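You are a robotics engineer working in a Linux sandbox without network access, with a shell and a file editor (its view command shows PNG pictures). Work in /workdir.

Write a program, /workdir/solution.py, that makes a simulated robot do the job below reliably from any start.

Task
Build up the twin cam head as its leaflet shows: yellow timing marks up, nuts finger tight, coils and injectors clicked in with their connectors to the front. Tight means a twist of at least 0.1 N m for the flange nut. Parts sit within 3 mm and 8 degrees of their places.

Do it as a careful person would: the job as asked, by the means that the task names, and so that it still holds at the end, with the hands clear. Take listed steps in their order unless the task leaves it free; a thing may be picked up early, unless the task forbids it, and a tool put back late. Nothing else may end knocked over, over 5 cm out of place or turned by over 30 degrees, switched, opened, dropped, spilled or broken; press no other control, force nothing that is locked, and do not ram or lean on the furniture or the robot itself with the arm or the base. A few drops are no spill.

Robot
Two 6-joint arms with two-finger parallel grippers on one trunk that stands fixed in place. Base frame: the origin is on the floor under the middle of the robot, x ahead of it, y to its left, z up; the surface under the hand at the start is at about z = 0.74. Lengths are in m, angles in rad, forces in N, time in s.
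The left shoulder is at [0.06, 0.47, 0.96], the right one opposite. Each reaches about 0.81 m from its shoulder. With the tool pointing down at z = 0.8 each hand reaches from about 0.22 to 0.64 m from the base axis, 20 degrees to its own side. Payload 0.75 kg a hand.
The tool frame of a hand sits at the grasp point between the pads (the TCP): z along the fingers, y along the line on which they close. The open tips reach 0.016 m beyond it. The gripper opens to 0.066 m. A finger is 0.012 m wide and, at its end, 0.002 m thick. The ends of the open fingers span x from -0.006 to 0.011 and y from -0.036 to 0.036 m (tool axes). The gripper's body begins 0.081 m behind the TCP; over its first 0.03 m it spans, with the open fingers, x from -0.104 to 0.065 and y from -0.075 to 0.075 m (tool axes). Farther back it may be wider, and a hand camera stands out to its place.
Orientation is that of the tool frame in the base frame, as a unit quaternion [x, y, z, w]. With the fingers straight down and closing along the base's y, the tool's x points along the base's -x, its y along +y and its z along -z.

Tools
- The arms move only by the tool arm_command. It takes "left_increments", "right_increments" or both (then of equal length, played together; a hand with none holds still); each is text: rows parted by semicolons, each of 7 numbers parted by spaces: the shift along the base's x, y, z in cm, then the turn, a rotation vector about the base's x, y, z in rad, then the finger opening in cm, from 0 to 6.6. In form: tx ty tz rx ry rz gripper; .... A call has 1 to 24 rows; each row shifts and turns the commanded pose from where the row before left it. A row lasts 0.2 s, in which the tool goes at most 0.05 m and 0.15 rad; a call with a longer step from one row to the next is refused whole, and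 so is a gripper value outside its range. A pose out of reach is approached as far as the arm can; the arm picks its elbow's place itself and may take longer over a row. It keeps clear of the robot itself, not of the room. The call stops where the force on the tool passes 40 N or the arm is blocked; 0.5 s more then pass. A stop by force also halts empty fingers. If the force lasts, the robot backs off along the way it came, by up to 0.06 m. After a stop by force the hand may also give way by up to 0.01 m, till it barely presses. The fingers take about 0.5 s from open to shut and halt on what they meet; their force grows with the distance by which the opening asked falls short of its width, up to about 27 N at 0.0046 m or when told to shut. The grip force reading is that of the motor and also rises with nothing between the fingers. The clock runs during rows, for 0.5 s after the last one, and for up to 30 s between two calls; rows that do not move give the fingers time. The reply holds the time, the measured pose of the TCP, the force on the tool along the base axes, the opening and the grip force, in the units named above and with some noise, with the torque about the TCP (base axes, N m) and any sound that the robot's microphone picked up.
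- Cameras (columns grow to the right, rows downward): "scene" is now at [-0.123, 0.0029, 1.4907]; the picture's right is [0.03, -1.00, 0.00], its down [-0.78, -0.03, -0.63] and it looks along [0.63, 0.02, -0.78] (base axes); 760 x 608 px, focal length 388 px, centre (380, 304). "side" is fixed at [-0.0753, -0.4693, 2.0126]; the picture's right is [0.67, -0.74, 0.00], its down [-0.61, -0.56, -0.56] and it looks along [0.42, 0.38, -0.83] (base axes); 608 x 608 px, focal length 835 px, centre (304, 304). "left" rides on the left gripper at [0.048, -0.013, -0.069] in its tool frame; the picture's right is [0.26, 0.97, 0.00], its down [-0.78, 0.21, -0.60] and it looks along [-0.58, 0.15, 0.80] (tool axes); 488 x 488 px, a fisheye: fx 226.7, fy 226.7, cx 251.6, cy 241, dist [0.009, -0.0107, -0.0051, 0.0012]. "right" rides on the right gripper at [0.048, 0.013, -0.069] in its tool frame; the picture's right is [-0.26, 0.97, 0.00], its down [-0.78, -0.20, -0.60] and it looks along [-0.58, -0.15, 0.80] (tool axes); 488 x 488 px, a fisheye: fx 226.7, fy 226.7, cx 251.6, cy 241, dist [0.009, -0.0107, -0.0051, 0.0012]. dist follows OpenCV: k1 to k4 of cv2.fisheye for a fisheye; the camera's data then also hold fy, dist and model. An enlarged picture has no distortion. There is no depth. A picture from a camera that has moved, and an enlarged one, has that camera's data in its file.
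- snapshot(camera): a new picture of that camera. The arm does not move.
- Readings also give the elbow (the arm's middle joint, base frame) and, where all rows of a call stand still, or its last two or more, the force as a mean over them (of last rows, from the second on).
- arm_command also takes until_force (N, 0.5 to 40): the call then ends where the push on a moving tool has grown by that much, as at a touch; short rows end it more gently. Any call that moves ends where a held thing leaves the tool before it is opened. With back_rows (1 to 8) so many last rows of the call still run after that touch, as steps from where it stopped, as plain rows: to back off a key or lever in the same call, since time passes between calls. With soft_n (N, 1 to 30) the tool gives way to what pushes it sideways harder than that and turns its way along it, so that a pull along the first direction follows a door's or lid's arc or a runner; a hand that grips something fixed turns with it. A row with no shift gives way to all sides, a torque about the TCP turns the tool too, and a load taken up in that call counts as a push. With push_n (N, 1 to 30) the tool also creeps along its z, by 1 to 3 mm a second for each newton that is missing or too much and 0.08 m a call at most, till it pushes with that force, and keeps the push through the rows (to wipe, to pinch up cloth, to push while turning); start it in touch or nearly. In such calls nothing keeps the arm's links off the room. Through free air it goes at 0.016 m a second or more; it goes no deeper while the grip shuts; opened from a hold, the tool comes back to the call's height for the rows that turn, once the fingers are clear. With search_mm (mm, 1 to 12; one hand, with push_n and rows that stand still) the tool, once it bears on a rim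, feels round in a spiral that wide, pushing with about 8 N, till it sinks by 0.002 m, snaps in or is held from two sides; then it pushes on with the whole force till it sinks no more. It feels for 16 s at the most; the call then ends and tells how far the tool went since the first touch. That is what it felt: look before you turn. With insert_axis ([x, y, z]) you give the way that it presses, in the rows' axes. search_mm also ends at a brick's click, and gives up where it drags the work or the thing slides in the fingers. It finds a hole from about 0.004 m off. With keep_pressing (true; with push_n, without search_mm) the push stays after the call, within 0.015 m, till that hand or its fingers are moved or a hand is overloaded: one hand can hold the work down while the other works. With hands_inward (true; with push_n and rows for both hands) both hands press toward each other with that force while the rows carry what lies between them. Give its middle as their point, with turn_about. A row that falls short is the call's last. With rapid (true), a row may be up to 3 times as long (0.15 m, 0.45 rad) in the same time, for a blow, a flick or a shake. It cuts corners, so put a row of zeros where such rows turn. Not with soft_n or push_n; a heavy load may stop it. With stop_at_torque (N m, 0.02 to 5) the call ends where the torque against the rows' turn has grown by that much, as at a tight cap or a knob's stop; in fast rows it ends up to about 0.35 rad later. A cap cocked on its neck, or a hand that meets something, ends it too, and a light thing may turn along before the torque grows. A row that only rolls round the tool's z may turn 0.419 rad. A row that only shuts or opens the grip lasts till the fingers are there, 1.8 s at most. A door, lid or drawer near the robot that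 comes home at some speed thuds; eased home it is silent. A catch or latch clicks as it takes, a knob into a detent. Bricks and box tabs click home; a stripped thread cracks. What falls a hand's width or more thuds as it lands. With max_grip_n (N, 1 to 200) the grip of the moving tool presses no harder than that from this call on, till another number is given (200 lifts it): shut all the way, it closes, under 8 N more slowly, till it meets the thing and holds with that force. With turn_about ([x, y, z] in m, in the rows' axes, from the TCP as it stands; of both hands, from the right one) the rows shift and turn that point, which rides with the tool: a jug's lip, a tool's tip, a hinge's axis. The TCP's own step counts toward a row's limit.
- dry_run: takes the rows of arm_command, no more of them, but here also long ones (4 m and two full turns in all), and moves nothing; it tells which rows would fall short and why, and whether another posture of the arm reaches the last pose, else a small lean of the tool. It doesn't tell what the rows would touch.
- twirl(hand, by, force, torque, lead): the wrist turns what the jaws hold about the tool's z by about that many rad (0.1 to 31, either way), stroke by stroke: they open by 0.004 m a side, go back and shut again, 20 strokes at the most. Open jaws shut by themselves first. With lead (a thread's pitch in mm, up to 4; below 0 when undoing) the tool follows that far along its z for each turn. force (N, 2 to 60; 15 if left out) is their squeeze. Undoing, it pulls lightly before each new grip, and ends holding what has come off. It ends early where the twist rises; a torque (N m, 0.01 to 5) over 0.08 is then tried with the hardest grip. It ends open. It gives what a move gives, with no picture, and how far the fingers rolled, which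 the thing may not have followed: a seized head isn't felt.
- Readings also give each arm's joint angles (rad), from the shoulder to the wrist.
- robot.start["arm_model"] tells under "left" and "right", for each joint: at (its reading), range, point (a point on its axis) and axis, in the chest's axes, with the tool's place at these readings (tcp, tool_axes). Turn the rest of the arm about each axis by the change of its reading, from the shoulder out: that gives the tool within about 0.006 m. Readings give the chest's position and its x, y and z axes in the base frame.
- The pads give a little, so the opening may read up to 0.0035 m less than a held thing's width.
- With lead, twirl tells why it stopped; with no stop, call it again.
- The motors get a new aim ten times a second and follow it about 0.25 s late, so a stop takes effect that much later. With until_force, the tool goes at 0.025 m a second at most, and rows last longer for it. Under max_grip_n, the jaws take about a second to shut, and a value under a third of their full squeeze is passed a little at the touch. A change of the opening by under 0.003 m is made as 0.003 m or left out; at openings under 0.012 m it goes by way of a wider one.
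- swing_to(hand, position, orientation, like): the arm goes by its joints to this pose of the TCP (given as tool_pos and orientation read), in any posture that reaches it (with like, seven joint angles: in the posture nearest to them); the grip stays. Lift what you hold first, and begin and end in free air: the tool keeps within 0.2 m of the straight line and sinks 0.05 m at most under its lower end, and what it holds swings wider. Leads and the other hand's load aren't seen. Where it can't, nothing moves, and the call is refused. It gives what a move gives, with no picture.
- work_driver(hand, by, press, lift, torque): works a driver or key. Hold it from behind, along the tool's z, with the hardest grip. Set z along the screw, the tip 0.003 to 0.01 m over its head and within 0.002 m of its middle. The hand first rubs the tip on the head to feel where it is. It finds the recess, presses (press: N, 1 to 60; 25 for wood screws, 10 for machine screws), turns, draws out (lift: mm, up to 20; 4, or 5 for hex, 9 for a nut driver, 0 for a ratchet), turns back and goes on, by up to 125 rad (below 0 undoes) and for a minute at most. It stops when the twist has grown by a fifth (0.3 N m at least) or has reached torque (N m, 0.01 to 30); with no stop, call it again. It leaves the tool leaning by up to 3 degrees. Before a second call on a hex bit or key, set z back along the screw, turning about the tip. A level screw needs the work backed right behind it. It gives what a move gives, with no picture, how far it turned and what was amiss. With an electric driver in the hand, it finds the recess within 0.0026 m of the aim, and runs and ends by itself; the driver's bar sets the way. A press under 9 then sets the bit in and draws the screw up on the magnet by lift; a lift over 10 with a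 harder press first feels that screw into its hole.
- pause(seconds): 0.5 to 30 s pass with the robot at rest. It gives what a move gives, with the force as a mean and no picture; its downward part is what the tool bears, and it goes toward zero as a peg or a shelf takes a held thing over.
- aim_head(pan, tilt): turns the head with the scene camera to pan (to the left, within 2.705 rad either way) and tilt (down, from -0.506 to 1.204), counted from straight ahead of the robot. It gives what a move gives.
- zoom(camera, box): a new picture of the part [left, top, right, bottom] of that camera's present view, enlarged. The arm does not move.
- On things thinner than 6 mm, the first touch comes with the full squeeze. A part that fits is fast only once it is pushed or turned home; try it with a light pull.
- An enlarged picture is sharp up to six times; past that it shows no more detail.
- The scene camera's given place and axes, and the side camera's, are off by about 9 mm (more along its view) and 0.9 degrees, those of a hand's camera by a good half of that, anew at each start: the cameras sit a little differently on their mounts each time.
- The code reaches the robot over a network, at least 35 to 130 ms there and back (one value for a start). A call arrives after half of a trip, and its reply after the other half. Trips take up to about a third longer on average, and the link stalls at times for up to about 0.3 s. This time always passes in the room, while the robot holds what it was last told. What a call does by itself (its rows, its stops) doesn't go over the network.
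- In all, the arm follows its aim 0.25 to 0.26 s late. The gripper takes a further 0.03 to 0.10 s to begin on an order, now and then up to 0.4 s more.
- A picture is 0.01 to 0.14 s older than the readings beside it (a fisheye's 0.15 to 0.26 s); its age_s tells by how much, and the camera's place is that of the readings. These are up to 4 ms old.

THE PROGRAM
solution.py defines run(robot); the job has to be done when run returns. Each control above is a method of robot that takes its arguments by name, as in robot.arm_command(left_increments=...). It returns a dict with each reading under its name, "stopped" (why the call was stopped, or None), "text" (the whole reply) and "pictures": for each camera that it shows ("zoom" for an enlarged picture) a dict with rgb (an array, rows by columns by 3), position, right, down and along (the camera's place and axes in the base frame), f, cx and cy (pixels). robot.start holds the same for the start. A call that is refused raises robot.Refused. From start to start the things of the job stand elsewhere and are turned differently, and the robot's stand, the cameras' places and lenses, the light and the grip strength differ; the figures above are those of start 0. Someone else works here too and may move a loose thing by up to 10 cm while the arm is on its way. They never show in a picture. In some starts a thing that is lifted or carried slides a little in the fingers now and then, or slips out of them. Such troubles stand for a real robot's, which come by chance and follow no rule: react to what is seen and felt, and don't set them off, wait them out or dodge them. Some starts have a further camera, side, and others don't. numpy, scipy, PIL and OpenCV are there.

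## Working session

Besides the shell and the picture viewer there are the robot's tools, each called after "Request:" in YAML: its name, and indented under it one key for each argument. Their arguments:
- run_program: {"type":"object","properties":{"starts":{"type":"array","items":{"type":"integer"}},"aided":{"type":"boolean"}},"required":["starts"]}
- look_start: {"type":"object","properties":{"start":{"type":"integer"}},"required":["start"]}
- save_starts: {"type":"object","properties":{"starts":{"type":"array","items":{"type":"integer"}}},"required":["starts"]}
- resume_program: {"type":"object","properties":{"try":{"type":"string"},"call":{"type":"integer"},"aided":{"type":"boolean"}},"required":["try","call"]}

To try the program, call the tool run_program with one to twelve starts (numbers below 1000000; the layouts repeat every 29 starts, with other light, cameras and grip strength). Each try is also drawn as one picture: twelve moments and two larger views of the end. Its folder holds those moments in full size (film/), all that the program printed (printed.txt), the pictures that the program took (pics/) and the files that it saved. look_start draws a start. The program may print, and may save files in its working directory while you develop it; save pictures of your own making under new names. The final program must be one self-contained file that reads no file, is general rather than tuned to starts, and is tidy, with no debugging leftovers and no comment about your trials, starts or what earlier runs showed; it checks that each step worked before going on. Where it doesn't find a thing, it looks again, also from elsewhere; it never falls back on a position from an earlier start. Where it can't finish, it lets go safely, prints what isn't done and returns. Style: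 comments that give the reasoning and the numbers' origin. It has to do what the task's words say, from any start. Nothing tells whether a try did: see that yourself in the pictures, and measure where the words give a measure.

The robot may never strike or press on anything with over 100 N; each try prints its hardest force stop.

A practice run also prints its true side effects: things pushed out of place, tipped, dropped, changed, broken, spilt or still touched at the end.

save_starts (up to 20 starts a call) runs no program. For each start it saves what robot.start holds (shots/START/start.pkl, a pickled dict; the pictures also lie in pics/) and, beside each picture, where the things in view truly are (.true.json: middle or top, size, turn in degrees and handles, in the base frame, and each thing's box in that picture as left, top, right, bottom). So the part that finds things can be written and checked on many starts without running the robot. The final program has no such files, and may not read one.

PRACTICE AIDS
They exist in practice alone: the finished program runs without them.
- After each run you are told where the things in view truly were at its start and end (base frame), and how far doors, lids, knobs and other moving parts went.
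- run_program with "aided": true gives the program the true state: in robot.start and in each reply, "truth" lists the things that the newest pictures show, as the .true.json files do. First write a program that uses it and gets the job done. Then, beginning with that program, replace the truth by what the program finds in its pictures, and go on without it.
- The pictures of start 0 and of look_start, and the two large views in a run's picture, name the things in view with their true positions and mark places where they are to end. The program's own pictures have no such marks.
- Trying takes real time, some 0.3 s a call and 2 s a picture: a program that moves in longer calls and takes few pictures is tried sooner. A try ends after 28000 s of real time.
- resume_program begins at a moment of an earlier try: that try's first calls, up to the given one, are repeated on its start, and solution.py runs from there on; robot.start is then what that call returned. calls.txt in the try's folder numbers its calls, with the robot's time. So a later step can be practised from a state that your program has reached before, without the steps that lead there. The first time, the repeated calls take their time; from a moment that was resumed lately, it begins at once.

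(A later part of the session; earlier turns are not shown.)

```bash
cd /workdir && cat src/c_shapes.py src/d_kin.py
```

```text
# ---------------------------------------------------------------- the kit
# All sizes were measured in enlarged pictures from several sides.  The head's frame stands on
# the bench under its middle: x from inlet to exhaust, y towards the sprockets' end.

DECK = 84.0         # the face with the tappet bores
SADDLE = 110.0      # the camshafts' axis, and the face that the bridges sit on
STUD_TIP = 137.5
WELL_TOP = 104.0    # the coils' tubes
BOSS_TOP = 63.0     # the injectors' bosses
TAPPET_HEIGHT, BRIDGE_HEIGHT, NUT_HEIGHT = 24.0, 18.0, 13.0
NUT_FLATS, PITCH = 13.0, 1.25
INJECTOR_LENGTH, COIL_LENGTH = 63.5, 106.1
BORES = [(x, y) for x in (45, -45) for y in (-62, -26, 26, 62)]
STUDS = [(x, y) for y in (-95, 95) for x in (70, -70)]
WELLS = [(0, -44), (0, 44)]
PORTS = [(-100.5, -44), (-100.5, 44)]
LABEL_X = 73.0      # the INLET and EXHAUST labels lie this far either side of the middle


def head_shape():
    s = Shape(4)
    s.slab((-95, 95), (-144.6, 144.6), (0, 7), 9)
    s.slab((-84.8, 84.8), (-107.8, 107.8), (7, DECK), 9)
    for x, y in BORES:
        s.circle((x, y, DECK), 15)
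    for x, y in STUDS:
        s.rod((x, y, SADDLE), (x, y, STUD_TIP - 1), 4, rims=(False, False))
        s.circle((x, y, STUD_TIP), 3.1)
        s.circle((np.sign(x) * 84, np.sign(y) * 134, 11.7), 4.9)        # the plate's bolts
    for x, y in WELLS:
        s.rod((x, y, DECK), (x, y, WELL_TOP), 13.9, rims=(False, True))
        s.circle((x, y, WELL_TOP), 10.8)
    for x, y in PORTS:
        s.slab((-112.8, -80), (y - 21.9, y + 21.9), (24, BOSS_TOP), 7)
        s.circle((x, y, BOSS_TOP), 7.2)
        s.circle((-115.5, y, 35.2), 9, X)
    for side in (-1, 1):
        s.outline(rectangle((side * LABEL_X - 8, side * LABEL_X + 8), (-38, 38), DECK))
        ys = sorted((side * 86, side * 104))        # a bearing wall with its two saddles
        s.box((-80, 80), ys, (DECK, 98), edges=False)
        for xs in ((-80, -57.6), (-32.4, 32.4), (57.6, 80)):
            s.box(xs, ys, (98, SADDLE), edges=False)
            s.outline(rectangle(xs, ys, SADDLE))
        for y in ys:
            s.line((-80, y, DECK), (-80, y, SADDLE))
    ys = (-118, -111)                               # the red plate, slotted for the camshafts' tails
    s.box((-66, 66), ys, (60, 99), edges=False)
    for xs in ((-66, -51.3), (-38.6, 38.6), (51.3, 66)):
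        s.box(xs, ys, (99, 114.2), edges=False)
        s.outline(rectangle(xs, ys, 114.2))
    s.outline([(-66, -118, 114), (-66, -118, 60), (66, -118, 60), (66, -118, 114)], closed=False)
    s.outline([(-66, -111, 114), (-66, -111, 60), (-66, -118, 60)], closed=False)
    return s.done()


def tray_shape():
    s = Shape(5)
    s.slab((-52, 52), (-106, 106), (0, 6.4), 5)
    return s.done()


def stand_shape():
    """The stand of the coils and injectors."""
    s = Shape(5)
    s.slab((-22, 22), (-106, 106), (0, 19.2), 5)
    return s.done()


def cradle_shape():
    """The cradle of the camshafts."""
    s = Shape(5)
    s.box((-55.8, 55.8), (-100, 100), (0, 3), edges=False)
    s.outline(rectangle((-55.8, 55.8), (-100, 100), 3))
    for ys in ((-100, -90), (90, 100)):
        s.box((-56, 56), ys, (3, 21), edges=False)
        for xs in ((-56, -44.6), (-19.4, 19.4), (44.6, 56)):
            s.box(xs, ys, (21, 33.8), edges=False)
            s.outline(rectangle(xs, ys, 33.8))
        for y in ys:
            s.line((-56, y, 3), (-56, y, 33.8))
    return s.done()


def tappet_shape():
    """Origin in the middle of its foot."""
    s = Shape(2.5)
    s.rod(0.7 * Z, (TAPPET_HEIGHT - 0.3) * Z, 13.95)
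    s.circle(TAPPET_HEIGHT * Z, 10)         # the shim
    return s.done()


def camshaft_shape():
    """Origin in the middle of the coloured band, y towards the sprocket, z to the timing mark."""
    s = Shape(3)
    s.rod(-11 * Y, 11 * Y, 10.5)
    for side in (-1, 1):
        for a, b in ((11.5, 19.7), (32.3, 55.7), (68.3, 80)):
            s.rod(side * a * Y, side * b * Y, 10.4, rims=(False, False))
        s.rod(side * 80 * Y, side * 84 * Y, 14.5)                               # thrust collar
        s.rod(side * 85 * Y, side * 104.6 * Y, 11.3, rims=(False, True))        # journal
        heel = [(side * 15.2 * np.cos(a), 0, 15.2 * np.sin(a)) for a in np.linspace(-2.1, 2.1, 9)]
        nose = [(side * (6.7 * np.cos(a) - 16), 0, 6.7 * np.sin(a)) for a in np.linspace(2.1, 4.18, 4)]
        for middle in (side * 26, side * 62):
            ring = np.array(heel + nose) + (middle - 6.3) * Y
            s.prism(ring, 12.6 * Y, edges=False)
            s.outline(ring)
            s.outline(ring + 12.6 * Y)
    s.rod(105 * Y, 118 * Y, 10.4, rims=(False, False))
    s.rod(118 * Y, 126 * Y, 28, rims=(False, False), sides=False)               # sprocket
    s.outline(rectangle((-3, 3), (117.7, 126.3), 29.3))                         # timing mark
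    s.box((-4.1, 4.1), (-122, -108), (-10, 10))                                 # flat tail
    return s.done()


def bridge_shape():
    """Origin in the middle of its underside, x along it."""
    s = Shape(4)
    s.box((-80, 80), (-9, 9), (0, BRIDGE_HEIGHT), edges=False)
    s.outline(rectangle((-80, 80), (-9, 9), BRIDGE_HEIGHT))
    for end in (-1, 1):
        s.circle((end * 70, 0, BRIDGE_HEIGHT), 4.3)
        s.line((end * 80, -9, 0), (end * 80, 9, 0))
        for y in (-9, 9):
            s.line((end * 80, y, 0), (end * 80, y, BRIDGE_HEIGHT))
            s.line((end * 57, y, 0), (end * 80, y, 0))
            s.line((0, y, 0), (end * 33, y, 0))
    return s.done()


def nut_shape():
    """Origin under the flange; two of its flats face along y."""
    s = Shape(1.8)
    ring, rise = polygon(1.7 * Z, NUT_FLATS / np.sqrt(3), 6), 11 * Z
    s.prism(ring, rise, edges=False)
    for corner in ring:
        s.line(corner, corner + rise)
    s.outline(polygon(12.9 * Z, 12 / np.sqrt(3), 6))       # the top, inside its chamfer
    s.circle(NUT_HEIGHT * Z, 4.75)
    s.rod(0.2 * Z, 1.35 * Z, 8.6, sides=False)
    return s.done()


def injector_shape():
    """Origin in the middle of its top; the connector points along -x."""
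    s = Shape(2)
    s.rod(-10 * Z, 0 * Z, 6, rims=(False, True), sides=False)
    s.rod(-45.6 * Z, -10.4 * Z, 8.7)
    s.box((-21, -8), (-6.5, 6.5), (-26.9, -16.2))
    s.rod(-INJECTOR_LENGTH * Z, -45.6 * Z, 6.6, rims=(True, False))
    return s.done()


def coil_shape():
    """Origin in the middle of its top; the connector points along -x."""
    s = Shape(3)
    s.box((-14.5, 14.5), (-14.5, 14.5), (-20, -0.7), edges=False)
    s.outline(rectangle((-13, 13), (-13, 13), 0))
    s.box((-29, -14.5), (-8.5, 8.5), (-16.1, -5.5))
    s.rod(-43.5 * Z, -20 * Z, 13.35, rims=(True, False))
    s.rod(-COIL_LENGTH * Z, -43.5 * Z, 10.5, rims=(True, False))
    return s.done()


def finger_shape(side):
    """The finger on that side of the hand's y; origin in the middle of its tip's inner edge."""
    def section(back):
        return np.array([(5.2 + 0.193 * back, side * 0.094 * back, -back),
                         (5.2 + 0.193 * back, side * (0.4 + 0.488 * back), -back),
                         (-5.2 - 0.339 * back, side * (0.4 + 0.488 * back), -back),
                         (-5.2 - 0.339 * back, side * 0.094 * back, -back)])
    s = Shape(2)
    tip, middle, root = section(0), section(38), section(52)
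    for a, b in ((tip[1], middle[1]), (tip[3], middle[3]), (tip[0], tip[3])):
        s.line(a, b)
    for x in (2.7, -8.5):       # the window in the finger
        s.line((-1.4, side * 1.8, -17.7), (x, side * 3.8, -38))
    s.solid(tip + (0, -side * 0.4, 0.4), root + (0.6, -side * 0.4, 0))
    s.solid(root, root - 45 * Z)
    return s.done()


# ---------------------------------------------------------------- kinematics

JOINTS = [0, 1, 3, 4, 5, 6]     # the readings list seven joints, of which this arm has six
DOWN = np.diag([-1.0, 1.0, -1.0])


def aim(azimuth, tilt=0.0):
    """Fingers closing level, tipped from straight down towards the azimuth."""
    return rot(azimuth * Z) @ rot(-tilt * Y) @ DOWN


def azimuth_of(hand):
    return np.arctan2(-hand[0, 1], hand[1, 1])


class Kinematics:
    def __init__(self, model, chest):
        self.at = np.array(model["at"])[JOINTS]
        self.low, self.high = np.array(model["range"])[JOINTS].T
        self.points = apply(chest, np.array(model["point"])[JOINTS] * 1000)
        self.axes = unit(np.array(model["axis"])[JOINTS]) @ chest[:3, :3].T
        self.crosses = np.array([np.cross(axis, np.eye(3)).T for axis in self.axes])
        self.tool = chest @ pose(np.array(model["tcp"]) * 1000, squared(np.array(model["tool_axes"]).T))
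        self.shoulder = self.points[1]

    def bearing(self, point):
        return np.arctan2(*(point - self.shoulder)[1::-1])

    def chain(self, q):
        """The tool's pose at these joint angles, and a point on each joint's axis and its direction."""
        T, points, axes = np.eye(4), [], []
        for point, axis, K, angle in zip(self.points, self.axes, self.crosses, q - self.at):
            points.append(apply(T, point))
            axes.append(T[:3, :3] @ axis)
            R = np.eye(3) + np.sin(angle) * K + (1 - np.cos(angle)) * K @ K
            T = T @ pose(point - R @ point, R)
        return T @ self.tool, np.array(points), np.array(axes)

    def forward(self, q):
        return self.chain(q)[0]

    def jacobian(self, q):
        T, points, axes = self.chain(q)
        return T, np.hstack([np.cross(axes, T[:3, 3] - points), axes]).T

    def inverse(self, goal, q):
        """Joint angles near q that reach the goal, or None."""
        q, weight = np.array(q, float), np.array([1, 1, 1, 200, 200, 200.0])
        for _ in range(60):
            T, J = self.jacobian(q)
            miss, J = weight * difference(goal, T), J * weight[:, None]
            if np.abs(miss).max() < 0.005:
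                return q if np.all((q > self.low) & (q < self.high)) else None
            step = np.linalg.solve(J.T @ J + np.eye(6) * (0.01 + np.linalg.norm(miss)), J.T @ miss)
            q += step / max(1, np.abs(step).max() / 0.4)
        return None
```

```bash
cd /workdir && cat src/e_arm.py; cat exp/base.py exp/full.py exp/r1.py exp/slips.py logwrap.py mk.sh lg.sh
```

```text
class Calibration:
    """Where the hand truly is at given joint readings.  Nearly all of the error lies in the six
    joints' zeros, the arm's foot and the gripper's seat; these are learnt from the hand's pictures.

    The hand's frame lies midway between the middles of the fingertips, with the tool's axes."""

    DOUBTS = np.r_[np.array([2, 1.5, 2, 4, 3, 3]) * DEG, 13, 13, 5, np.array([0.4, 0.4, 1.2]) * DEG,
                   5, 5, 5, np.full(3, 1.2 * DEG)]
    REST = as_covariance([0.4] * 3 + [0.2 * DEG] * 3)      # what these 18 numbers leave unexplained
    TIPS = shift(5.5, 0, 15.5)

    def __init__(self, kinematics):
        self.kinematics = kinematics
        self.errors, self.covariance = np.zeros(18), np.diag(self.DOUBTS ** 2)
        self.sightings = []

    def parts(self):
        middle = pose((550, 0, 850))        # turning the foot about the work keeps its errors apart
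        return middle @ from_six(self.errors[6:12]) @ inv(middle), self.TIPS @ from_six(self.errors[12:])

    def predict(self, q):
        """The hand's pose, and how it changes (in its own axes) with each of the errors."""
        foot, seat = self.parts()
        tool, points, axes = self.kinematics.chain(q + self.errors[:6])
        T = foot @ tool @ seat
        points = apply(foot, np.vstack([points, [(550, 0, 850)] * 3]))
        axes = np.vstack([axes @ foot[:3, :3].T, np.eye(3)])
        R = T[:3, :3]
        turns = np.hstack([np.cross(axes, T[:3, 3] - points) @ R, axes @ R])
        return T, np.vstack([turns[:6], np.hstack([R, np.zeros((3, 3))]), turns[6:], np.eye(6)]).T

    def joints_for(self, hand, near):
        foot, seat = self.parts()
        q = self.kinematics.inverse(inv(foot) @ hand @ inv(seat), near + self.errors[:6])
        return None if q is None else q - self.errors[:6]

    def doubt(self, q):
        slopes = self.predict(q)[1]
        return slopes @ self.covariance @ slopes.T + self.REST

    def learn(self, q, hand, covariance):
        if len(self.sightings) >= 60:       # the most alike one goes, so that many postures keep their say
            del self.sightings[np.argmin([np.linalg.norm(s[0] - q) for s in self.sightings])]
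        self.sightings.append((q, hand, np.linalg.inv(covariance + self.REST)))
        for k in range(4 if len(self.sightings) < 8 else 1):
            normal, pull = np.diag(self.DOUBTS ** -2.0), -self.errors / self.DOUBTS ** 2
            for q, hand, weight in self.sightings:
                T, slopes = self.predict(q)
                miss = to_six(inv(T) @ hand)
                if k or len(self.sightings) >= 8:       # a picture that was misread loses its say
                    weight = weight / (1 + miss @ weight @ miss / 20)
                normal += slopes.T @ weight @ slopes
                pull += slopes.T @ weight @ miss
            self.covariance = np.linalg.inv(normal)
            self.errors = self.errors + self.covariance @ pull


class Trouble(Exception):
    """A step did not work out."""


class Drive:
    """The command of an arm's joints, and where it leaves them.

    Each joint is a spring with dry friction: it rests until its command has crossed a band whose
    middle is offset by the arm's weight.  The numbers come from a few hundred small test moves."""

    STIFFNESS = np.array([43, 265, 227, 37, 37, 10.4]) * 1000.0     # N mm per rad
    # The sag per mm of lever of the elbow, the wrist and the tool; the friction grows with it.
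    SAG = np.array([[0, 13.7, 0, 0, 0, 0], [0, 24, 24.7, 0, 0, 0], [0, 12.3, 12.7, 0, 17, 0]]) * 1e-6
    BAND, GROWTH = np.array([4.6, 1.4, 4.7, 1.7, 1.4, 5]) / 1000, np.array([0, 0.565, 0.33, 0, 0.4, 0])
    # Every shift lands a little off.  So does every turn, and that error stays till the next turn.
    SHIFT_SCATTER, TURN_SCATTER = 0.35, 0.003

    def __init__(self, kinematics, q):
        self.kinematics, self.load = kinematics, 0.0
        self.stray, self.scale = np.zeros(3), np.ones(6)
        self.covariance = np.diag(np.r_[np.zeros(9), 0.2, 0.05, 0.1, 0.2, 0.2, 0.1] ** 2)      # command, stray, scale
        self.lose(q)

    def slack(self, q):
        """The middle and the half width of each joint's band."""
        T, points, axes = self.kinematics.chain(q)
        levers = [np.sum(axes * np.cross(p - points, -Z), 1) for p in (points[2], points[4], T[:3, 3])]
        sag = -np.sum(self.SAG * levers, 0) - self.load * levers[2] / self.STIFFNESS
        return sag, (self.BAND + self.GROWTH * np.abs(sag)) * self.scale

    def strain(self, q):
        """The torque of the arm's weight and its load on the shoulder, in N m."""
        return -self.slack(q)[0][1] * self.STIFFNESS[1] / 1000

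    def to_joints(self, q):
        return np.linalg.inv(self.kinematics.jacobian(q)[1])

    def lead(self, q):
        """How far each joint's command lies from the middle of its band."""
        return self.command + self.to_joints(q)[:, 3:] @ self.stray - q - self.slack(q)[0]

    def forget(self, part, covariance):
        self.covariance[part], self.covariance[:, part] = 0, 0
        self.covariance[part, part] = covariance

    def lose(self, q):
        """The robot has changed the command by itself."""
        sag, band = self.slack(q)
        self.command = q + sag
        self.forget(slice(6), np.diag((2 * band + 0.005) ** 2))

    def carry(self, load, q):
        before = self.slack(q)[0]
        self.load = load
        self.covariance[:6, :6] += np.diag((0.3 * (self.slack(q)[0] - before)) ** 2)

    def sent(self, command, turned):
        self.covariance[:6, :6] += np.diag(0.0002 ** 2 + (0.003 * (command - self.command)) ** 2)
        self.command = command
        if turned:
            self.stray = np.zeros(3)
            self.forget(slice(6, 9), np.eye(3) * self.TURN_SCATTER ** 2)

    def learn(self, q, ways):
        """In free air every joint rests within its band, and one that has just crept along a known
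        way (1 or -1) rests at its edge."""
        band, to_joints, lead = self.slack(q)[1], self.to_joints(q), self.lead(q)
        ways = np.where((ways == 0) & (np.abs(lead) > band), np.sign(lead), ways)
        used = np.flatnonzero(ways)
        slopes = np.c_[np.eye(6), to_joints[:, 3:], -np.diag(ways * band / self.scale)][used]
        noise = self.SHIFT_SCATTER ** 2 * to_joints[used, :3] @ to_joints[used, :3].T + 0.001 ** 2 * np.eye(len(used))
        gain = self.covariance @ slopes.T @ np.linalg.inv(slopes @ self.covariance @ slopes.T + noise)
        change = gain @ (ways * band - lead)[used]
        self.covariance -= gain @ slopes @ self.covariance
        self.command, self.stray = self.command + change[:6], self.stray + change[6:9]
        self.scale = np.clip(self.scale + change[9:], 0.6, 1.5)


class Arm:
    """One arm with its gripper and camera."""

    heard = ""  # DEV

    def __init__(self, robot, side):
        self.robot, self.side, start = robot, side, robot.start
        chest = pose(np.array(start["chest position"]) * 1000, squared(np.array(start["chest axes"]).T))
        self.kinematics = Kinematics(start["arm_model"][side], chest)
        self.calibration = Calibration(self.kinematics)
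        self.hand = Body("hand", np.eye(4))
        self.fingers = [Body("finger", np.eye(4), finger_shape(s), self.hand) for s in (-1, 1)]
        self.rest, self.rest_at = np.zeros(6), np.zeros(3)
        self.heard = ""         # the sounds since this was last cleared
        self.read(start)
        self.drive = Drive(self.kinematics, self.q)
        seen = start["pictures"][side]
        self.camera = Body("camera", inv(self.hand.T) @ camera_pose(seen), parent=self.hand)
        self.opening = min(self.width, 66.0)
        self.held = None
        self.random = np.random.default_rng(0)

    # -- where it is

    def read(self, reply):
        side = self.side
        self.reply = reply
        self.heard += str(reply.get("heard") or "")
        self.width = reply[side + "_gripper_width"] * 1000
        self.force = np.array(reply[side + "_force"], float)
        for s, finger in zip((-1, 1), self.fingers):
            finger.T = shift(0, s * self.width / 2, 0)
        # The joint readings come in steps of 0.1 degree; the tool's position is ten times finer.
        q = np.array(reply[side + "_joint angles"])[JOINTS]
        tool = pose(np.array(reply[side + "_tool_pos"]) * 1000, Rotation.from_quat(reply[side + "_orientation"]).as_matrix())
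        T, J = self.kinematics.jacobian(q)
        weighted = J.T * np.repeat([(0.0006 / 0.08) ** 2, 1], 3)
        self.q = q + np.linalg.solve(weighted @ J + np.eye(6), weighted @ difference(tool, T))
        T = self.calibration.predict(self.q)[0]
        self.hand.T = T @ from_six(self.rest_near(T))

    def rest_near(self, T):
        """What the last picture showed beyond the calibration holds only near where it was taken."""
        return self.rest * np.exp(-(np.linalg.norm(T[:3, 3] - self.rest_at) / 120) ** 2)

    def seen(self, covariance):
        """A picture has just put the hand where it truly is."""
        if covariance is not None:
            self.calibration.learn(self.q, self.hand.T.copy(), covariance)
        self.rest = to_six(inv(self.calibration.predict(self.q)[0]) @ self.hand.T)
        self.rest_at = self.hand.T[:3, 3].copy()

    def joints_for(self, hand, near=None):
        return self.calibration.joints_for(hand @ inv(from_six(self.rest_near(hand))), self.q if near is None else near)

    # -- moving

    def play(self, steps, command, hold=2, opening=None, **options):
        """Send these steps of the commanded pose, which end at that command of the joints.  Given
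        an opening, the fingers go there first."""
        rows = [np.r_[s[:3] / 10, s[3:]] for s in steps] + [np.zeros(6)] * hold
        if opening is not None:
            self.opening, rows = opening, [np.zeros(6)] + rows
        short = False
        for first in range(0, len(rows), 24):
            text = ";".join(" ".join(f"{v:.5f}" for v in (*row, self.opening / 10)) for row in rows[first:first + 24])
            self.read(self.robot.arm_command(**{self.side + "_increments": text}, **options))
            if self.held and self.width < self.held.width - 4.5:
                self.lost()
            if self.reply["stopped"]:
                log('   STOPPED', self.reply["stopped"], self.force)
                self.drive.lose(self.q)
                return False
            short |= "out of reach" in self.reply["text"]
        self.drive.sent(command, np.abs(rows)[:, 3:].sum() > 0.01)
        if short:
            log('   SHORT')
            self.drive.lose(self.q)
        return True

    def lost(self):
        part, self.held = self.held, None
        part.attach(None)
        log('   LOST', part.name, six(to_six(part.T)), self.reply["stopped"], self.reply.get("heard"), 't', self.reply['t'])
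        self.drive.carry(0.0, self.q)
        self.drive.lose(self.q)
        raise Trouble(f"the {part.name} slipped out of the fingers")

    def steps_through(self, commands, longest=49):
        poses = [self.kinematics.forward(c) for c in commands]
        steps = []
        for before, after in zip(poses, poses[1:]):
            step = difference(after, before)
            n = int(max(np.linalg.norm(step[:3]) / longest, np.linalg.norm(step[3:]) / 0.148)) + 1
            steps += [step / n] * n
        return steps

    def spared(self, poses):
        """Under a camshaft the shoulder stalls when it has to rise against more than 10.4 N m.  Beyond
        9.8 N m it is kept from rising, and the elbow and wrist do the lifting by rolling the shaft."""
        def rolled(angle):
            return T @ self.held.T @ turn(angle * Y) @ inv(self.held.T)

        def shoulder(angle):
            found = self.joints_for(rolled(angle), q)
            return np.inf if found is None else found[1]

        q, roll, result = self.q, 0.0, []
        for k, T in enumerate(poses + poses[-1:] * 30):
            spare = 9.8 - self.drive.strain(q)
            if k >= len(poses) and (roll == 0 or spare < 0):
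                break
            highest = q[1] - (0.008 + 0.016 * spare) * (spare > 0)
            low, roll = max(0.0, roll - 0.06), roll + 0.3
            if shoulder(low) >= highest:
                roll = low
            while roll - low > 1e-5:
                middle = (low + roll) / 2
                low, roll = (low, middle) if shoulder(middle) >= highest else (middle, roll)
            result.append(rolled(roll))
            q = self.joints_for(result[-1], q)
            if q is None:
                break
        return result

    def follow(self, poses, free=True, push=np.zeros(6), longest=49, **options):
        """Take the hand through these poses, one a row, with a steady push (N and N mm) if asked.
        Each joint's slack is taken up as it sets off or turns back."""
        drive, path = self.drive, [self.q]
        commands, lead = [drive.command], drive.lead(self.q)
        for T in self.spared(poses) if drive.load > 3 else poses:
            q = self.joints_for(T, path[-1])
            if q is None or np.abs(q - path[-1]).max() > 0.9:
                raise Trouble(f"the {self.side} arm does not reach {T[:3, 3].round()}")
            sag, band = drive.slack(q)
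            lead = np.clip(np.clip(lead, -band, band) + band * (q - path[-1]) / 0.001, -band, band)
            commands.append(q + sag + lead + self.kinematics.jacobian(q)[1].T @ push / drive.STIFFNESS)
            path.append(q)
        done = self.play(self.steps_through(commands, longest), commands[-1], **options)
        if free and not done:
            raise Trouble(f"the {self.side} arm was stopped on its way")
        if free:                # a fast joint overshoots its edge
            gentle = np.abs(np.diff(path, axis=0)).max() < 0.03
            drive.learn(self.q, np.sign(lead) * (gentle & (np.sign(lead) * (self.q - path[0]) > 0.003) & (np.abs(lead) >= band)))
        return done

    def go(self, *goals, pace=30.0, **options):
        """Straight from goal to goal at so many mm a row, easing in and out.  Under a load a jerk
        shows as a force, and the stop that follows would let the arm sag, so it goes slower then."""
        poses, before, pace = [], self.hand.T, min(pace, 13 if self.drive.load else pace)
        for goal in goals:
            way = difference(goal, before)
            rows = max(np.linalg.norm(way[:3]) / pace, np.linalg.norm(way[3:]) / min(0.11, pace / 150))
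            n = int(np.ceil(rows + 1.5)) if rows > 0.3 else 1
            pacing = np.minimum(np.minimum(np.arange(n, 0, -1) / 3, np.arange(1, n + 1) / 2), 1)
            poses += [moved(before, way * s) for s in np.cumsum(pacing) / pacing.sum()]
            before = goal
        return self.follow(poses, longest=49 if self.drive.load > 3 else min(49, 1.6 * pace), **options)

    def orbit(self, start, point, angle, drop=0.0, **options):
        """Swing the hand from that pose round the vertical through a point."""
        n = int(abs(angle) / 0.125) + 2
        pacing = np.minimum(np.minimum(np.arange(n, 0, -1), np.arange(1, n + 1)) / 2, 1)
        return self.follow([shift(z=-drop * s) @ about(point, angle * s) @ start for s in np.cumsum(pacing) / pacing.sum()], **options)

    def slide(self, points, by, upright=0.5, pace=6.0, free=True, **options):
        """Shift these points of the hand by rows that don't turn, as they land the most precisely.
        Each row is the one of many that is expected to miss least, given the scatter and the slack;
        a miss in height counts `upright` times as much as one across."""
        drive, points = self.drive, np.reshape(points, (-1, 3))
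        by = np.broadcast_to(by, points.shape)
        n = max(1, int(np.ceil(np.linalg.norm(by.mean(0)) / pace)))
        q, before, command, lead, steps = self.q, self.q, drive.command, drive.lead(self.q), []
        start = apply(self.calibration.predict(q)[0], points)
        band, to_joints = drive.slack(q)[1], drive.to_joints(q)
        draws = self.random.normal(size=(24, 18))
        errors = draws[:, :15] @ np.linalg.cholesky(drive.covariance + 1e-12 * np.eye(15)).T
        scatter = errors[:, :6] + np.c_[drive.SHIFT_SCATTER * draws[:, 15:], errors[:, 6:9]] @ to_joints.T
        scatter = np.vstack([scatter, -scatter])[:, None]
        weights = np.tile((1, 1, upright), len(points)) / np.sqrt(len(points))
        for k in range(1, n + 1):
            T, slopes = self.calibration.predict(q)
            wanted = start + by * k / n - apply(T, points)
            effect = np.vstack([T[:3, :3] @ (slopes[:3, :6] + np.cross(slopes[3:, :6].T, p).T) for p in points])
            to_joints, step = drive.to_joints(command)[:, :3], wanted.mean(0)
            for spread in (8, 3, 1.2, 0.5):
                tries = np.vstack([step, step + self.random.normal(0, spread, (200, 3))])
                total = lead + scatter + tries @ to_joints.T
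                misses = ((total - np.clip(total, -band, band)) @ effect.T - wanted.ravel()) * weights
                step = tries[np.argmin(np.sum(misses ** 2, 2).mean(0) + 0.001 * np.sum((tries - wanted.mean(0)) ** 2, 1))]
            total = lead + to_joints @ step
            lead = np.clip(total, -band, band)
            q = q + total - lead
            command = self.kinematics.inverse(shift(*step) @ self.kinematics.forward(command), command)
            if command is None:
                raise Trouble(f"the {self.side} arm is at the end of its reach")
            steps.append(np.r_[step, 0, 0, 0])
        done = self.play(steps, command, **options)
        note(slide=(by.mean(0), (apply(self.calibration.predict(q)[0], points) - start).mean(0), (apply(self.calibration.predict(self.q)[0], points) - start).mean(0), free))
        if done and free:
            drive.learn(self.q, np.sign(self.q - before) * (np.abs(self.q - before) > 0.002))
        return done

    def sink(self, points, goals, within, above=0.0, back=Z, tries=10):
        """Bring these points of the hand down to a little above their goals and that near across.
        The way is corrected while going down, since joints that keep their way are the most exact."""
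        for _ in range(tries):
            misses = np.reshape(goals - apply(self.hand.T, points), (-1, 3))
            across = misses - np.outer(misses @ back, back)
            height, off = -np.max(misses @ back) - above, np.linalg.norm(across.mean(0))
            if off < within and -1.0 < height < 1.3:
                return True
            rise = -max(height * 0.6, min(height, 2.5)) if height > 0.5 else 0.5 - height + 2.5 * (off > within)
            self.slide(points, across + rise * back)
        return False

    def press(self, point, down, round=0.0, over=None):
        """Push down at a point of the hand with so many N, and sideways in a circle with so many.  Given
        a pose, the hand is drawn back over it.  A plain shift would skid outwards, as the wrist gives way
        more than the shoulder; and of what the shoulder and elbow are asked, four fifths arrive."""
        q = self.q if over is None else self.joints_for(shift(z=self.hand.T[2, 3] - over[2, 3]) @ over)
        q = self.q if q is None else q
        drive, (T, J) = self.drive, self.kinematics.jacobian(q)
        (sag, band), lever = drive.slack(q), apply(self.hand.T, point) - self.hand.T[:3, 3] + T[:3, :3] @ Calibration.TIPS[:3, 3]
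        angles = np.arange(9) * np.pi / 4 if round else []
        commands = [drive.command]
        for force in [(0, 0, -down / 2), *[(round * np.cos(a), round * np.sin(a), -down) for a in angles], (0, 0, -down)]:
            spring = J.T @ np.r_[force, np.cross(lever, force)] / drive.STIFFNESS / (1, 0.8, 0.8, 1, 1, 1)
            commands.append(q + sag + spring + np.clip(5 * spring, -band, band))
        return self.play(self.steps_through(commands), commands[-1])

    def snap_in(self, point, forces):
        """Push down harder and harder till a snap is heard, then ease off."""
        start = self.hand.T
        for force in forces:
            if "snap" not in self.heard:
                self.press(point, force, over=start)
                log('   press', force, six(difference(self.hand.T, start)), self.force, self.heard)
        self.press(point, 1, over=start)

    def bear(self, load):
        """Stand still with the joints' springs carrying so many N at the fingers, and no more."""
        self.drive.carry(load, self.q)
        commands = [self.drive.command, self.q + self.drive.slack(self.q)[0]]
        return self.play(self.steps_through(commands), commands[-1])

    def grip(self, opening, **options):
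        return self.play([], self.drive.command, opening=opening, **options)

    # -- looking

    def snapshot(self):
        """The picture is a quarter of a second old, so the arm must have come to rest first."""
        self.read(self.robot.pause(seconds=0.5))
        return View(self.robot.snapshot(camera=self.side)["pictures"][self.side], self.camera)

    def zoom(self, view, middle, span):
        return zoom(self.robot, self.side, view, middle, span)


def camera_pose(picture):
    axes = np.array([picture["right"], picture["down"], picture["along"]]).T
    return pose(np.array(picture["position"]) * 1000, squared(axes))


def zoom(robot, name, view, middle, span):
    """An enlarged picture, so many pixels of the view wide, round that pixel."""
    half = np.array([1, view.size[1] / view.size[0]]) * span / 2
    middle = np.clip(middle, half, view.size - half)
    box = [float(v) for v in np.r_[middle - half, middle + half]]
    return View(robot.zoom(camera=name, box=box)["pictures"]["zoom"], view.camera)


def draw(view,fit,scale=1.5):
    im=cv2.resize(view.rgb,None,fx=scale,fy=scale,interpolation=cv2.INTER_CUBIC)
    for e in fit.edges:
        if e.view is not view: continue
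        for p,a,o,s in zip(e.pixels,e.along,e.offset,e.strength):
            c=(0,255,0) if abs(o)<1 and s>0.15 else (255,0,255)
            p1=((p+0.5-a*1.2)*scale-0.5)*16; p2=((p+0.5+a*1.2)*scale-0.5)*16
            cv2.line(im,tuple(np.round(p1).astype(int)),tuple(np.round(p2).astype(int)),c,1,cv2.LINE_AA,4)
    return im
NSHOW=[0]; DUMP=(); CELL=[None]
def show(fit,tag):
    vs=list(dict.fromkeys(e.view for e in fit.edges)); NSHOW[0]+=1; log('  [v%03d]'%NSHOW[0],end='')
    if vs and DUMP and tag in DUMP:
        v=vs[-1]; b=[e.body for e in fit.edges if e.body.name==tag and e.body in fit.free]
        if b: pickle.dump(dict(pic=dict(rgb=v.rgb,f=v.f,cx=v.centre[0],cy=v.centre[1],dist=v.dist,model='fisheye' if v.dist is not None else ''),cam=v.camera.world,part=b[0].world,
            fingers=[f.world for a in (CELL[0].left,CELL[0].right) for f in a.fingers]),open('d%03d_%s.pkl'%(NSHOW[0],tag),'wb'))
    if vs: cv2.imwrite('v%03d_%s.jpg'%(NSHOW[0],tag),np.hstack([draw(v,fit,732/v.rgb.shape[0])[:730] for v in vs])[...,::-1])
def six(d): return np.r_[d[:3],d[3:]/DEG].round(2)
def nut_truth(c,arm,at):
    if 'truth' not in c.robot.start: return ''
    at=apply(shift(595,125,740)@inv(c.head.T),at)
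    tr=[t for t in c.robot.snapshot(camera=arm.side).get('truth',[]) if 'flange nut' in t['name']]
    if not tr: return None
    t=min(tr,key=lambda t:np.linalg.norm(np.array(t['centre'])*1000-at)); return np.array(t['centre'])*1000-at,t['tilt'],t['yaw']
def film(c,tag,at,reach=120):
    v=c.scene.view(at,reach); NSHOW[0]+=1; cv2.imwrite('v%03d_%s.jpg'%(NSHOW[0],tag),v.rgb[...,::-1])
def whole(c,first=0,last=99,skip=()):
    CELL[0]=c; bad=[]
    for k,s in enumerate(c.steps()):
        if first<=k<=last and k not in skip:
            try: c.do(*s)
            except Trouble as t:
                print('FAILED',k,t); log('FAILED',k,t); bad.append(k)
                if len(bad)>2 or 8<=k<=11: break
            checkpoint(c,'s%02d'%k)
    c.park(c.left,c.right); film(c,'end',c.head.T[:3,3]+100*Z,170); print('ALL DONE' if not bad else 'NOT DONE',bad)
def truth_of(c,part):
    if 'truth' not in c.robot.start: return ''
    at=apply(shift(595,125,740)@inv(c.head.T),part.centre); key={'camshaft':'camshaft','tappet':'tappet','bridge':'bridge','nut':'flange nut'}.get(part.name,part.name)
    r=c.robot.snapshot(camera='scene'); NSHOW[0]+=1; cv2.imwrite('v%03d_trouble.jpg'%NSHOW[0],np.asarray(r['pictures']['scene']['rgb'])[...,::-1])
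    tr=sorted([t for t in r.get('truth',[]) if key in t['name']],key=lambda t:np.linalg.norm(np.array(t['centre'])*1000-at))[:2]
    return 'v%03d'%NSHOW[0],at.round(),[(np.array(t['centre'])*1000,t['tilt'],t['yaw']) for t in tr]
def experiment(robot):
    c=Job(robot); c.survey(); c.calibrate(); checkpoint(c,'cal'); whole(c)
def experiment(robot):
    c,arm,part,doubts=restore(robot,'/workdir/cases/046_start5_0241_tappet_check_seated_0.61.pkl'); n=robot.n
    c.scene.wide=restore(robot,'/workdir/runs/046_start5/ck_cal.pkl').scene.wide; c.scene.wide.camera=c.scene.camera; robot.n=n
    part.placed=True; k=c.tappets.index(part)
    whole(c,k,k+1)
def experiment(robot):
    c=Job(robot); CELL[0]=c; c.survey(); c.calibrate(); checkpoint(c,'cal'); res=[]
    for part in c.nuts+c.bridges+c.injectors+c.coils+c.camshafts:
        arm=c.right if part.fetch else c.left; r=part.name[:3]+':'
        for k in range(3):
            try:
                if k==0 and part.fetch: c.find(part)
                home=part.T
                g,m=c.best_grasp(arm,part,[part.T],part.fetch or part.fit)
                c.pick(arm,part,g); home=shift(z=home[2,3]-part.world[2,3])@part.world; home=c.best_turn(arm,part,home,g)[0] if False else home
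                arm.go(within_reach(arm,shift(z=30)@arm.hand.T),pace=12)
                b=part.T; c.look(arm,part,part.gripped); d=six(difference(part.T,b)); r+='.' if np.linalg.norm(d[:3])<2.5 and np.linalg.norm(d[3:])<4 else 's'
                if r[-1]=='s': log('SLIDE',part.name,d)
                if part.name=='camshaft':
                    c.set_down(arm,c.best_turn(arm,part,c.free_spot(part),g)[0]); c.find(part)
                elif part.fetch: c.set_down(arm,pose((*home[:2,3],BENCH),rot(yaw_of(home)*Z)))
                else:
                    home=c.homes[part] if hasattr(c,'homes') and part in c.homes else None
                    home=part.home
                    c.put_in(arm,shift(z=16.3)@home,-part.length*Z,12,part.gripped); c.let_go(arm,part.opening); part.T=home
            except Trouble as t:
                log('TROUBLE',t,truth_of(c,part),'call',robot.n); r+='X' if 'slipped' in str(t) else '?'
                try:
                    if arm.held: c.let_go(arm,part.opening)
                    c.park(c.left,c.right); film(c,'fell_'+part.name,part.centre*(1,1,0)+(0,0,760),130); checkpoint(c,'fell%d'%robot.n)
                except Trouble: pass
                break
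        res.append(r)
    print(*res)
_pick=Cell.pick
def _p(self,arm,part,grasp):
    if not hasattr(part,'home'): part.home=part.T
    _pick(self,arm,part,grasp)
Cell.pick=_p


# ---- development only
import pickle, time, traceback
np.set_printoptions(precision=2, suppress=True, linewidth=200)
LOG=[]
class Logged:
    def __init__(s,robot): s._r=robot; s.start=robot.start; s.Refused=robot.Refused; s.n=0; s.add('start',{},robot.start)
    def add(s,name,kw,r):
        d={k:v for k,v in r.items() if k not in('pictures',)}; d['call']=name; d['kw']=kw; d['n']=s.n
        d['pictures']={k:{a:b for a,b in p.items() if a!='rgb'} for k,p in r.get('pictures',{}).items()}
        LOG.append(d)
    def __getattr__(s,name):
        f=getattr(s._r,name)
        def call(**kw):
            r=f(**kw); s.n+=1; s.add(name,kw,r); return r
        return call
def log(*a,**k):
    with open('log.txt','a') as f: print(*a,file=f,**k)
def note(**kw): LOG[-1].setdefault('notes',{}).update(kw)
def run(robot):
    try: experiment(Logged(robot))
    except Exception: print(traceback.format_exc())
    finally: pickle.dump(LOG,open('log.pkl','wb'))
class _P(pickle.Pickler):
    def persistent_id(s,o):
        if isinstance(o,Logged): return 'robot'
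        if isinstance(o,type) and globals().get(o.__name__) is o and o.__module__==__name__: return 'class '+o.__name__
    def reducer_override(s,o):
        if type(o).__module__==__name__ and not isinstance(o,(type,Logged)) and hasattr(o,'__dict__') and not callable(o): return (object.__new__,(type(o),),o.__dict__)
        return NotImplemented
def checkpoint(cell,name):
    with open('ck_%s.pkl'%name,'wb') as f: _P(f).dump((cell,cell.robot.n))
    log('== checkpoint',name,'call',cell.robot.n)

def restore(robot,path):
    class U(pickle.Unpickler):
        def persistent_load(s,p): return robot if p=='robot' else globals()[p[6:]]
    cell,robot.n=U(open(path,'rb')).load(); return cell
#!/bin/bash
# mk.sh exp/eN.py : sources up to y_, the experiment and the logging wrapper
cd /workdir; cat src/[a-y]_*.py "$@" logwrap.py > solution.py; python3 -m py_compile solution.py
#!/bin/bash
# lg.sh RUN : compact log
grep -v "candidate" runs/$1/log.txt | sed 's/np.float64//g; s/np.True_/T/g; s/np.False_/F/g; s/array//g' | cut -c1-135 | awk '/^  stroke [0-9].*back/{printf "%s/%s/%s ",$2,$4,$6; next}{print}' | cut -c1-240
```

```bash
cd /workdir && for s in 6 8 35 37; do echo "== $s"; grep -E "TROUBLE|SLIDE|LOST|STOPPED|checkpoint" runs/050_start$s/log.txt | sed 's/np.float64//g; s/array//g' | cut -c1-260; ls runs/050_start$s | grep fell; done
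```

```text
== 6
== checkpoint cal call 47
SLIDE bridge [-0.62 -1.49 -0.23  3.54 -1.42 -1.81]
TROUBLE the fingers do not get to the camshaft ('v117', ([278., -73., 768.]), [(([275., -68., 761.]), 17, -89.0), (([340.,  11., 760.]), 4, -89.0)]) call 978
== checkpoint fell980 call 980
ck_fell980.pkl
v118_fell_camshaft.jpg
== 8
== checkpoint cal call 47
TROUBLE the nut is not where it was ('v033', ([ 561., -292.,  747.]), [(([ 491., -290.,  746.]), 0, -65.0), (([ 478., -332.,  746.]), 0, -115.0)]) call 281
== checkpoint fell283 call 283
SLIDE injector [ 1.09  0.08 -1.79  0.53 -5.17 -0.12]
   LOST injector [644.31 442.73 829.48  -0.19   2.09   0.16] None None t 722.6
TROUBLE the injector slipped out of the fingers ('v065', ([648., 440., 798.]), []) call 527
== checkpoint fell530 call 530
   LOST coil [643.81 327.66 875.31   0.33   0.55   0.63] stopped in row 7 (left hand): the held thing left the tool; the commanded pose is now the measured one None t 894.3
TROUBLE the coil slipped out of the fingers ('v080', ([647., 326., 822.]), []) call 661
== checkpoint fell663 call 663
TROUBLE the right arm does not reach [ 613. -179.  780.] ('v084', ([ 616., -180.,  780.]), [(([ 619., -177.,  774.]), 37, -90.0), (([ 683., -180.,  773.]), 0, -90.0)]) call 678
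== checkpoint fell683 call 683
TROUBLE the fingers do not get to the camshaft ('v088', ([ 683., -182.,  780.]), [(([ 683., -180.,  773.]), 0, -90.0), (([ 619., -177.,  774.]), 36, -90.0)]) call 698
== checkpoint fell700 call 700
ck_fell283.pkl
ck_fell530.pkl
ck_fell663.pkl
ck_fell683.pkl
ck_fell700.pkl
v034_fell_nut.jpg
v066_fell_injector.jpg
v081_fell_coil.jpg
v085_fell_camshaft.jpg
v089_fell_camshaft.jpg
== 35
== checkpoint cal call 39
   LOST bridge [ 466.96 -142.63  793.91   -0.07   -0.03   78.22] stopped in row 4 (right hand): the held thing left the tool; the commanded pose is now the measured one None t 528.8
TROUBLE the bridge slipped out of the fingers ('v049', ([ 455., -140.,  803.]), [(([ 466., -143.,  749.]), 0, -6.0), (([ 552., -128.,  749.]), 0, -3.0)]) call 412
== checkpoint fell414 call 414
SLIDE injector [ 0.4  -0.67 -1.02 -1.12 -3.78  0.88]
SLIDE injector [ 1.83 -0.93 -3.36 -0.99 -6.48  0.66]
   STOPPED stopped in row 20 (right hand): the force on the tool passed its limit at 40 N (the readings are from after the stop); the commanded pose is now the measured one [-9.  -6.6 -4.1]
TROUBLE the right arm was stopped on its way ('v115', ([ 594., -126.,  869.]), [(([ 586., -115.,  862.]), 31, -89.0), (([332.,  10., 760.]), 4, -90.0)]) call 953
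== checkpoint fell958 call 958
ck_fell414.pkl
ck_fell958.pkl
v050_fell_bridge.jpg
v116_fell_camshaft.jpg
== 37
== checkpoint cal call 39
SLIDE injector [ 1.42 -0.85 -2.68 -0.89 -7.63  1.03]
TROUBLE the right arm does not reach [424.  89. 760.] ('v121', ([422.,  88., 768.]), [(([422.,  93., 760.]), 13, -89.0), (([348.,   7., 761.]), 15, -91.0)]) call 1018
== checkpoint fell1024 call 1024
ck_fell1024.pkl
v122_fell_camshaft.jpg
```

```bash
cd /workdir && python3 - <<'E'
import cv2,numpy as np
fs=['runs/050_start8/v066_fell_injector.jpg','runs/050_start8/v081_fell_coil.jpg','runs/050_start8/v034_fell_nut.jpg','runs/050_start8/v085_fell_camshaft.jpg','runs/050_start35/v116_fell_camshaft.jpg','runs/050_start6/v118_fell_camshaft.jpg']
ims=[cv2.resize(cv2.imread(f),(570,456)) for f in fs]
cv2.imwrite('tmp/m.png',np.vstack([np.hstack(ims[:3]),np.hstack(ims[3:])]))
E
```

```text
(no output)
```

View /workdir/tmp/m.png

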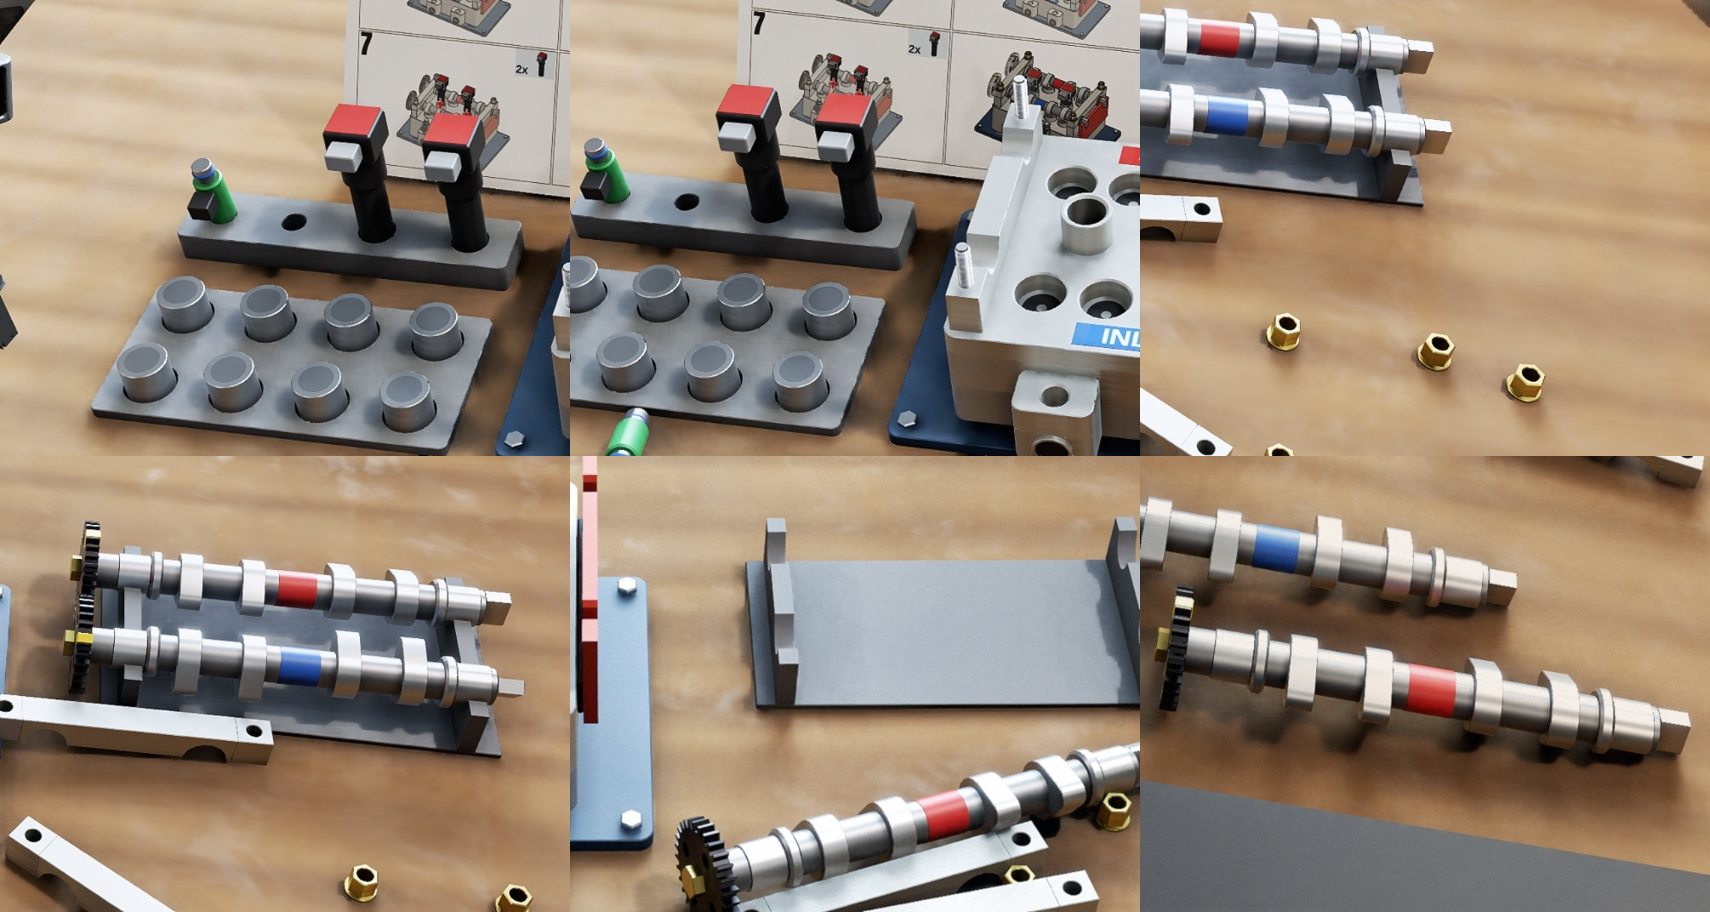

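```bash
cd /workdir && ./lg.sh 050_start8 | grep -v "guess" | grep -n -E "grasp bridge|grasp camshaft|found|FOUND|lower|spot" | sed -n 1,200p | grep -v lower | cut -c1-150 | tail -32; echo; ./lg.sh 050_start8 | grep -v guess | tail -22 | cut -c1-170
```

```text
5:found bridge [ 554.25 -102.72  740.     -0.     -0.    -84.86]
6:found bridge [ 444.66 -106.59  740.     -0.      0.     56.43]
7:found nut [ 489.66 -213.25  740.     -0.     -0.    -13.07]
8:found nut [ 561.21 -292.59  740.     -0.     -0.    -16.82]
9:found nut [ 408.51 -205.97  740.     -0.     -0.      0.24]
15:found bridge [ 554.34 -102.57  740.     -0.     -0.    -84.88]
16:found bridge [ 444.72 -106.46  740.     -0.      0.     56.45]
17:found nut [ 408.67 -205.77  740.     -0.     -0.      6.12]
18:found nut [ 489.66 -212.99  740.     -0.     -0.     -4.01]
19:found nut [ 561.57 -292.48  740.     -0.     -0.    -17.01]
20:found nut [ 492.79 -292.18  740.     -0.     -0.     15.51]
31:  [v001]  spot nut 0.67 [-0.39  0.13 -0.01  0.01  0.   -4.13]
63:  [v011]  spot nut 0.76 [-0.48  0.13 -0.01 -0.01  0.   -2.82]
95:  [v021]  spot nut 0.61 [ 1.09 -0.02  0.01 -0.    0.   10.77]
126:  [v031]  spot nut 0.76 [-0.44  0.22 -0.01 -0.01 -0.   -0.17]
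131:  [v035]  spot bridge 0.95 [ 0.01 -0.02 -0.04  0.    0.03  0.01]
132: grasp bridge right merit 0.98 tool [ 0.  0. -1.] [0. 0. 6.]
142: grasp bridge right merit 0.98 tool [ 0.  0. -1.] [0. 0. 6.]
152: grasp bridge right merit 0.98 tool [ 0.  0. -1.] [0. 0. 6.]
162:  [v045]  spot bridge 0.97 [-0.02  0.02 -0.02  0.   -0.01  0.02]
163: grasp bridge right merit 0.86 tool [ 0.5   0.   -0.87] [3.46 0.   8.  ]
172: grasp bridge right merit 0.46 tool [ 0.34  0.   -0.94] [-16.99   0.     7.09]
183: grasp bridge right merit -0.23 tool [ 0.34  0.   -0.94] [-16.99   0.     7.09]
306:  [v082]  spot camshaft 0.71 [-0.03  3.22  0.01 -0.27 -0.08 -0.28]
307: grasp camshaft right merit 0.79 tool [ 0.59  0.   -0.81] [ 4.11  2.   -5.66]
313:  [v086]  spot camshaft 0.88 [-0.33 -0.06  0.17 -0.09  0.98 -0.11]
314: grasp camshaft right merit -0.17 tool [ 0.59  0.07 -0.81] [ 4.1   2.49 -5.65]

   down [ -0.77  -0.53 -12.61] -1.2
  ENTER True [ -2.5   -0.34 -12.63  -0.07  -0.81   0.04] call 648
 grasp coil left merit 0.98 tool [ 0.42  0.   -0.91] [  3.63   0.   -12.31]
  [v079]  look coil marks 0.89 part 0.87 0.81 [-1.   -0.6   0.59  0.18  0.9   0.19] hand [ 0.04 -0.28  0.05  0.08  0.01  0.1 ]
  at [ 0.26  0.84  1.26  0.19  0.66 -0.09]
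  grip 29.6 [ 0.28  0.69  1.37  0.18  0.64 -0.14] 33.2
   LOST coil [643.81 327.66 875.31   0.33   0.55   0.63] stopped in row 7 (left hand): the held thing left the tool; the commanded pose
TROUBLE the coil slipped out of the fingers ('v080', ([647., 326., 822.]), []) call 661
== checkpoint fell663 call 663
  [v082]  spot camshaft 0.71 [-0.03  3.22  0.01 -0.27 -0.08 -0.28]
 grasp camshaft right merit 0.79 tool [ 0.59  0.   -0.81] [ 4.11  2.   -5.66]
  [v083]  look camshaft marks 0.76 part 0.73 0.73 [ -0.09   0.13   0.43   0.15 -24.6   -0.03] hand [ 0.01  0.02  0.03 -0.01  0.02 -0.01
  at [ 0.23 -0.13  1.91 -0.78  0.51  0.84]
  grip 20.4 [-1.06 -0.74  0.05 -0.53  0.99  0.65] 33.2
TROUBLE the right arm does not reach [ 613. -179.  780.] ('v084', ([ 616., -180.,  780.]), [(([ 619., -177.,  774.]), 37, -90.0), (([ 6
== checkpoint fell683 call 683
  [v086]  spot camshaft 0.88 [-0.33 -0.06  0.17 -0.09  0.98 -0.11]
 grasp camshaft right merit -0.17 tool [ 0.59  0.07 -0.81] [ 4.1   2.49 -5.65]
  [v087]  look camshaft marks 0.87 part 0.72 0.72 [ 0.49  0.86 -0.41 -0.07  0.55 -0.07] hand [-0.   -0.1   0.03 -0.01  0.    0.  ]
  at [-0.    3.94  3.13  0.25 -0.87  0.75]
TROUBLE the fingers do not get to the camshaft ('v088', ([ 683., -182.,  780.]), [(([ 683., -180.,  773.]), 0, -90.0), (([ 619., -177.,
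== checkpoint fell700 call 700
```

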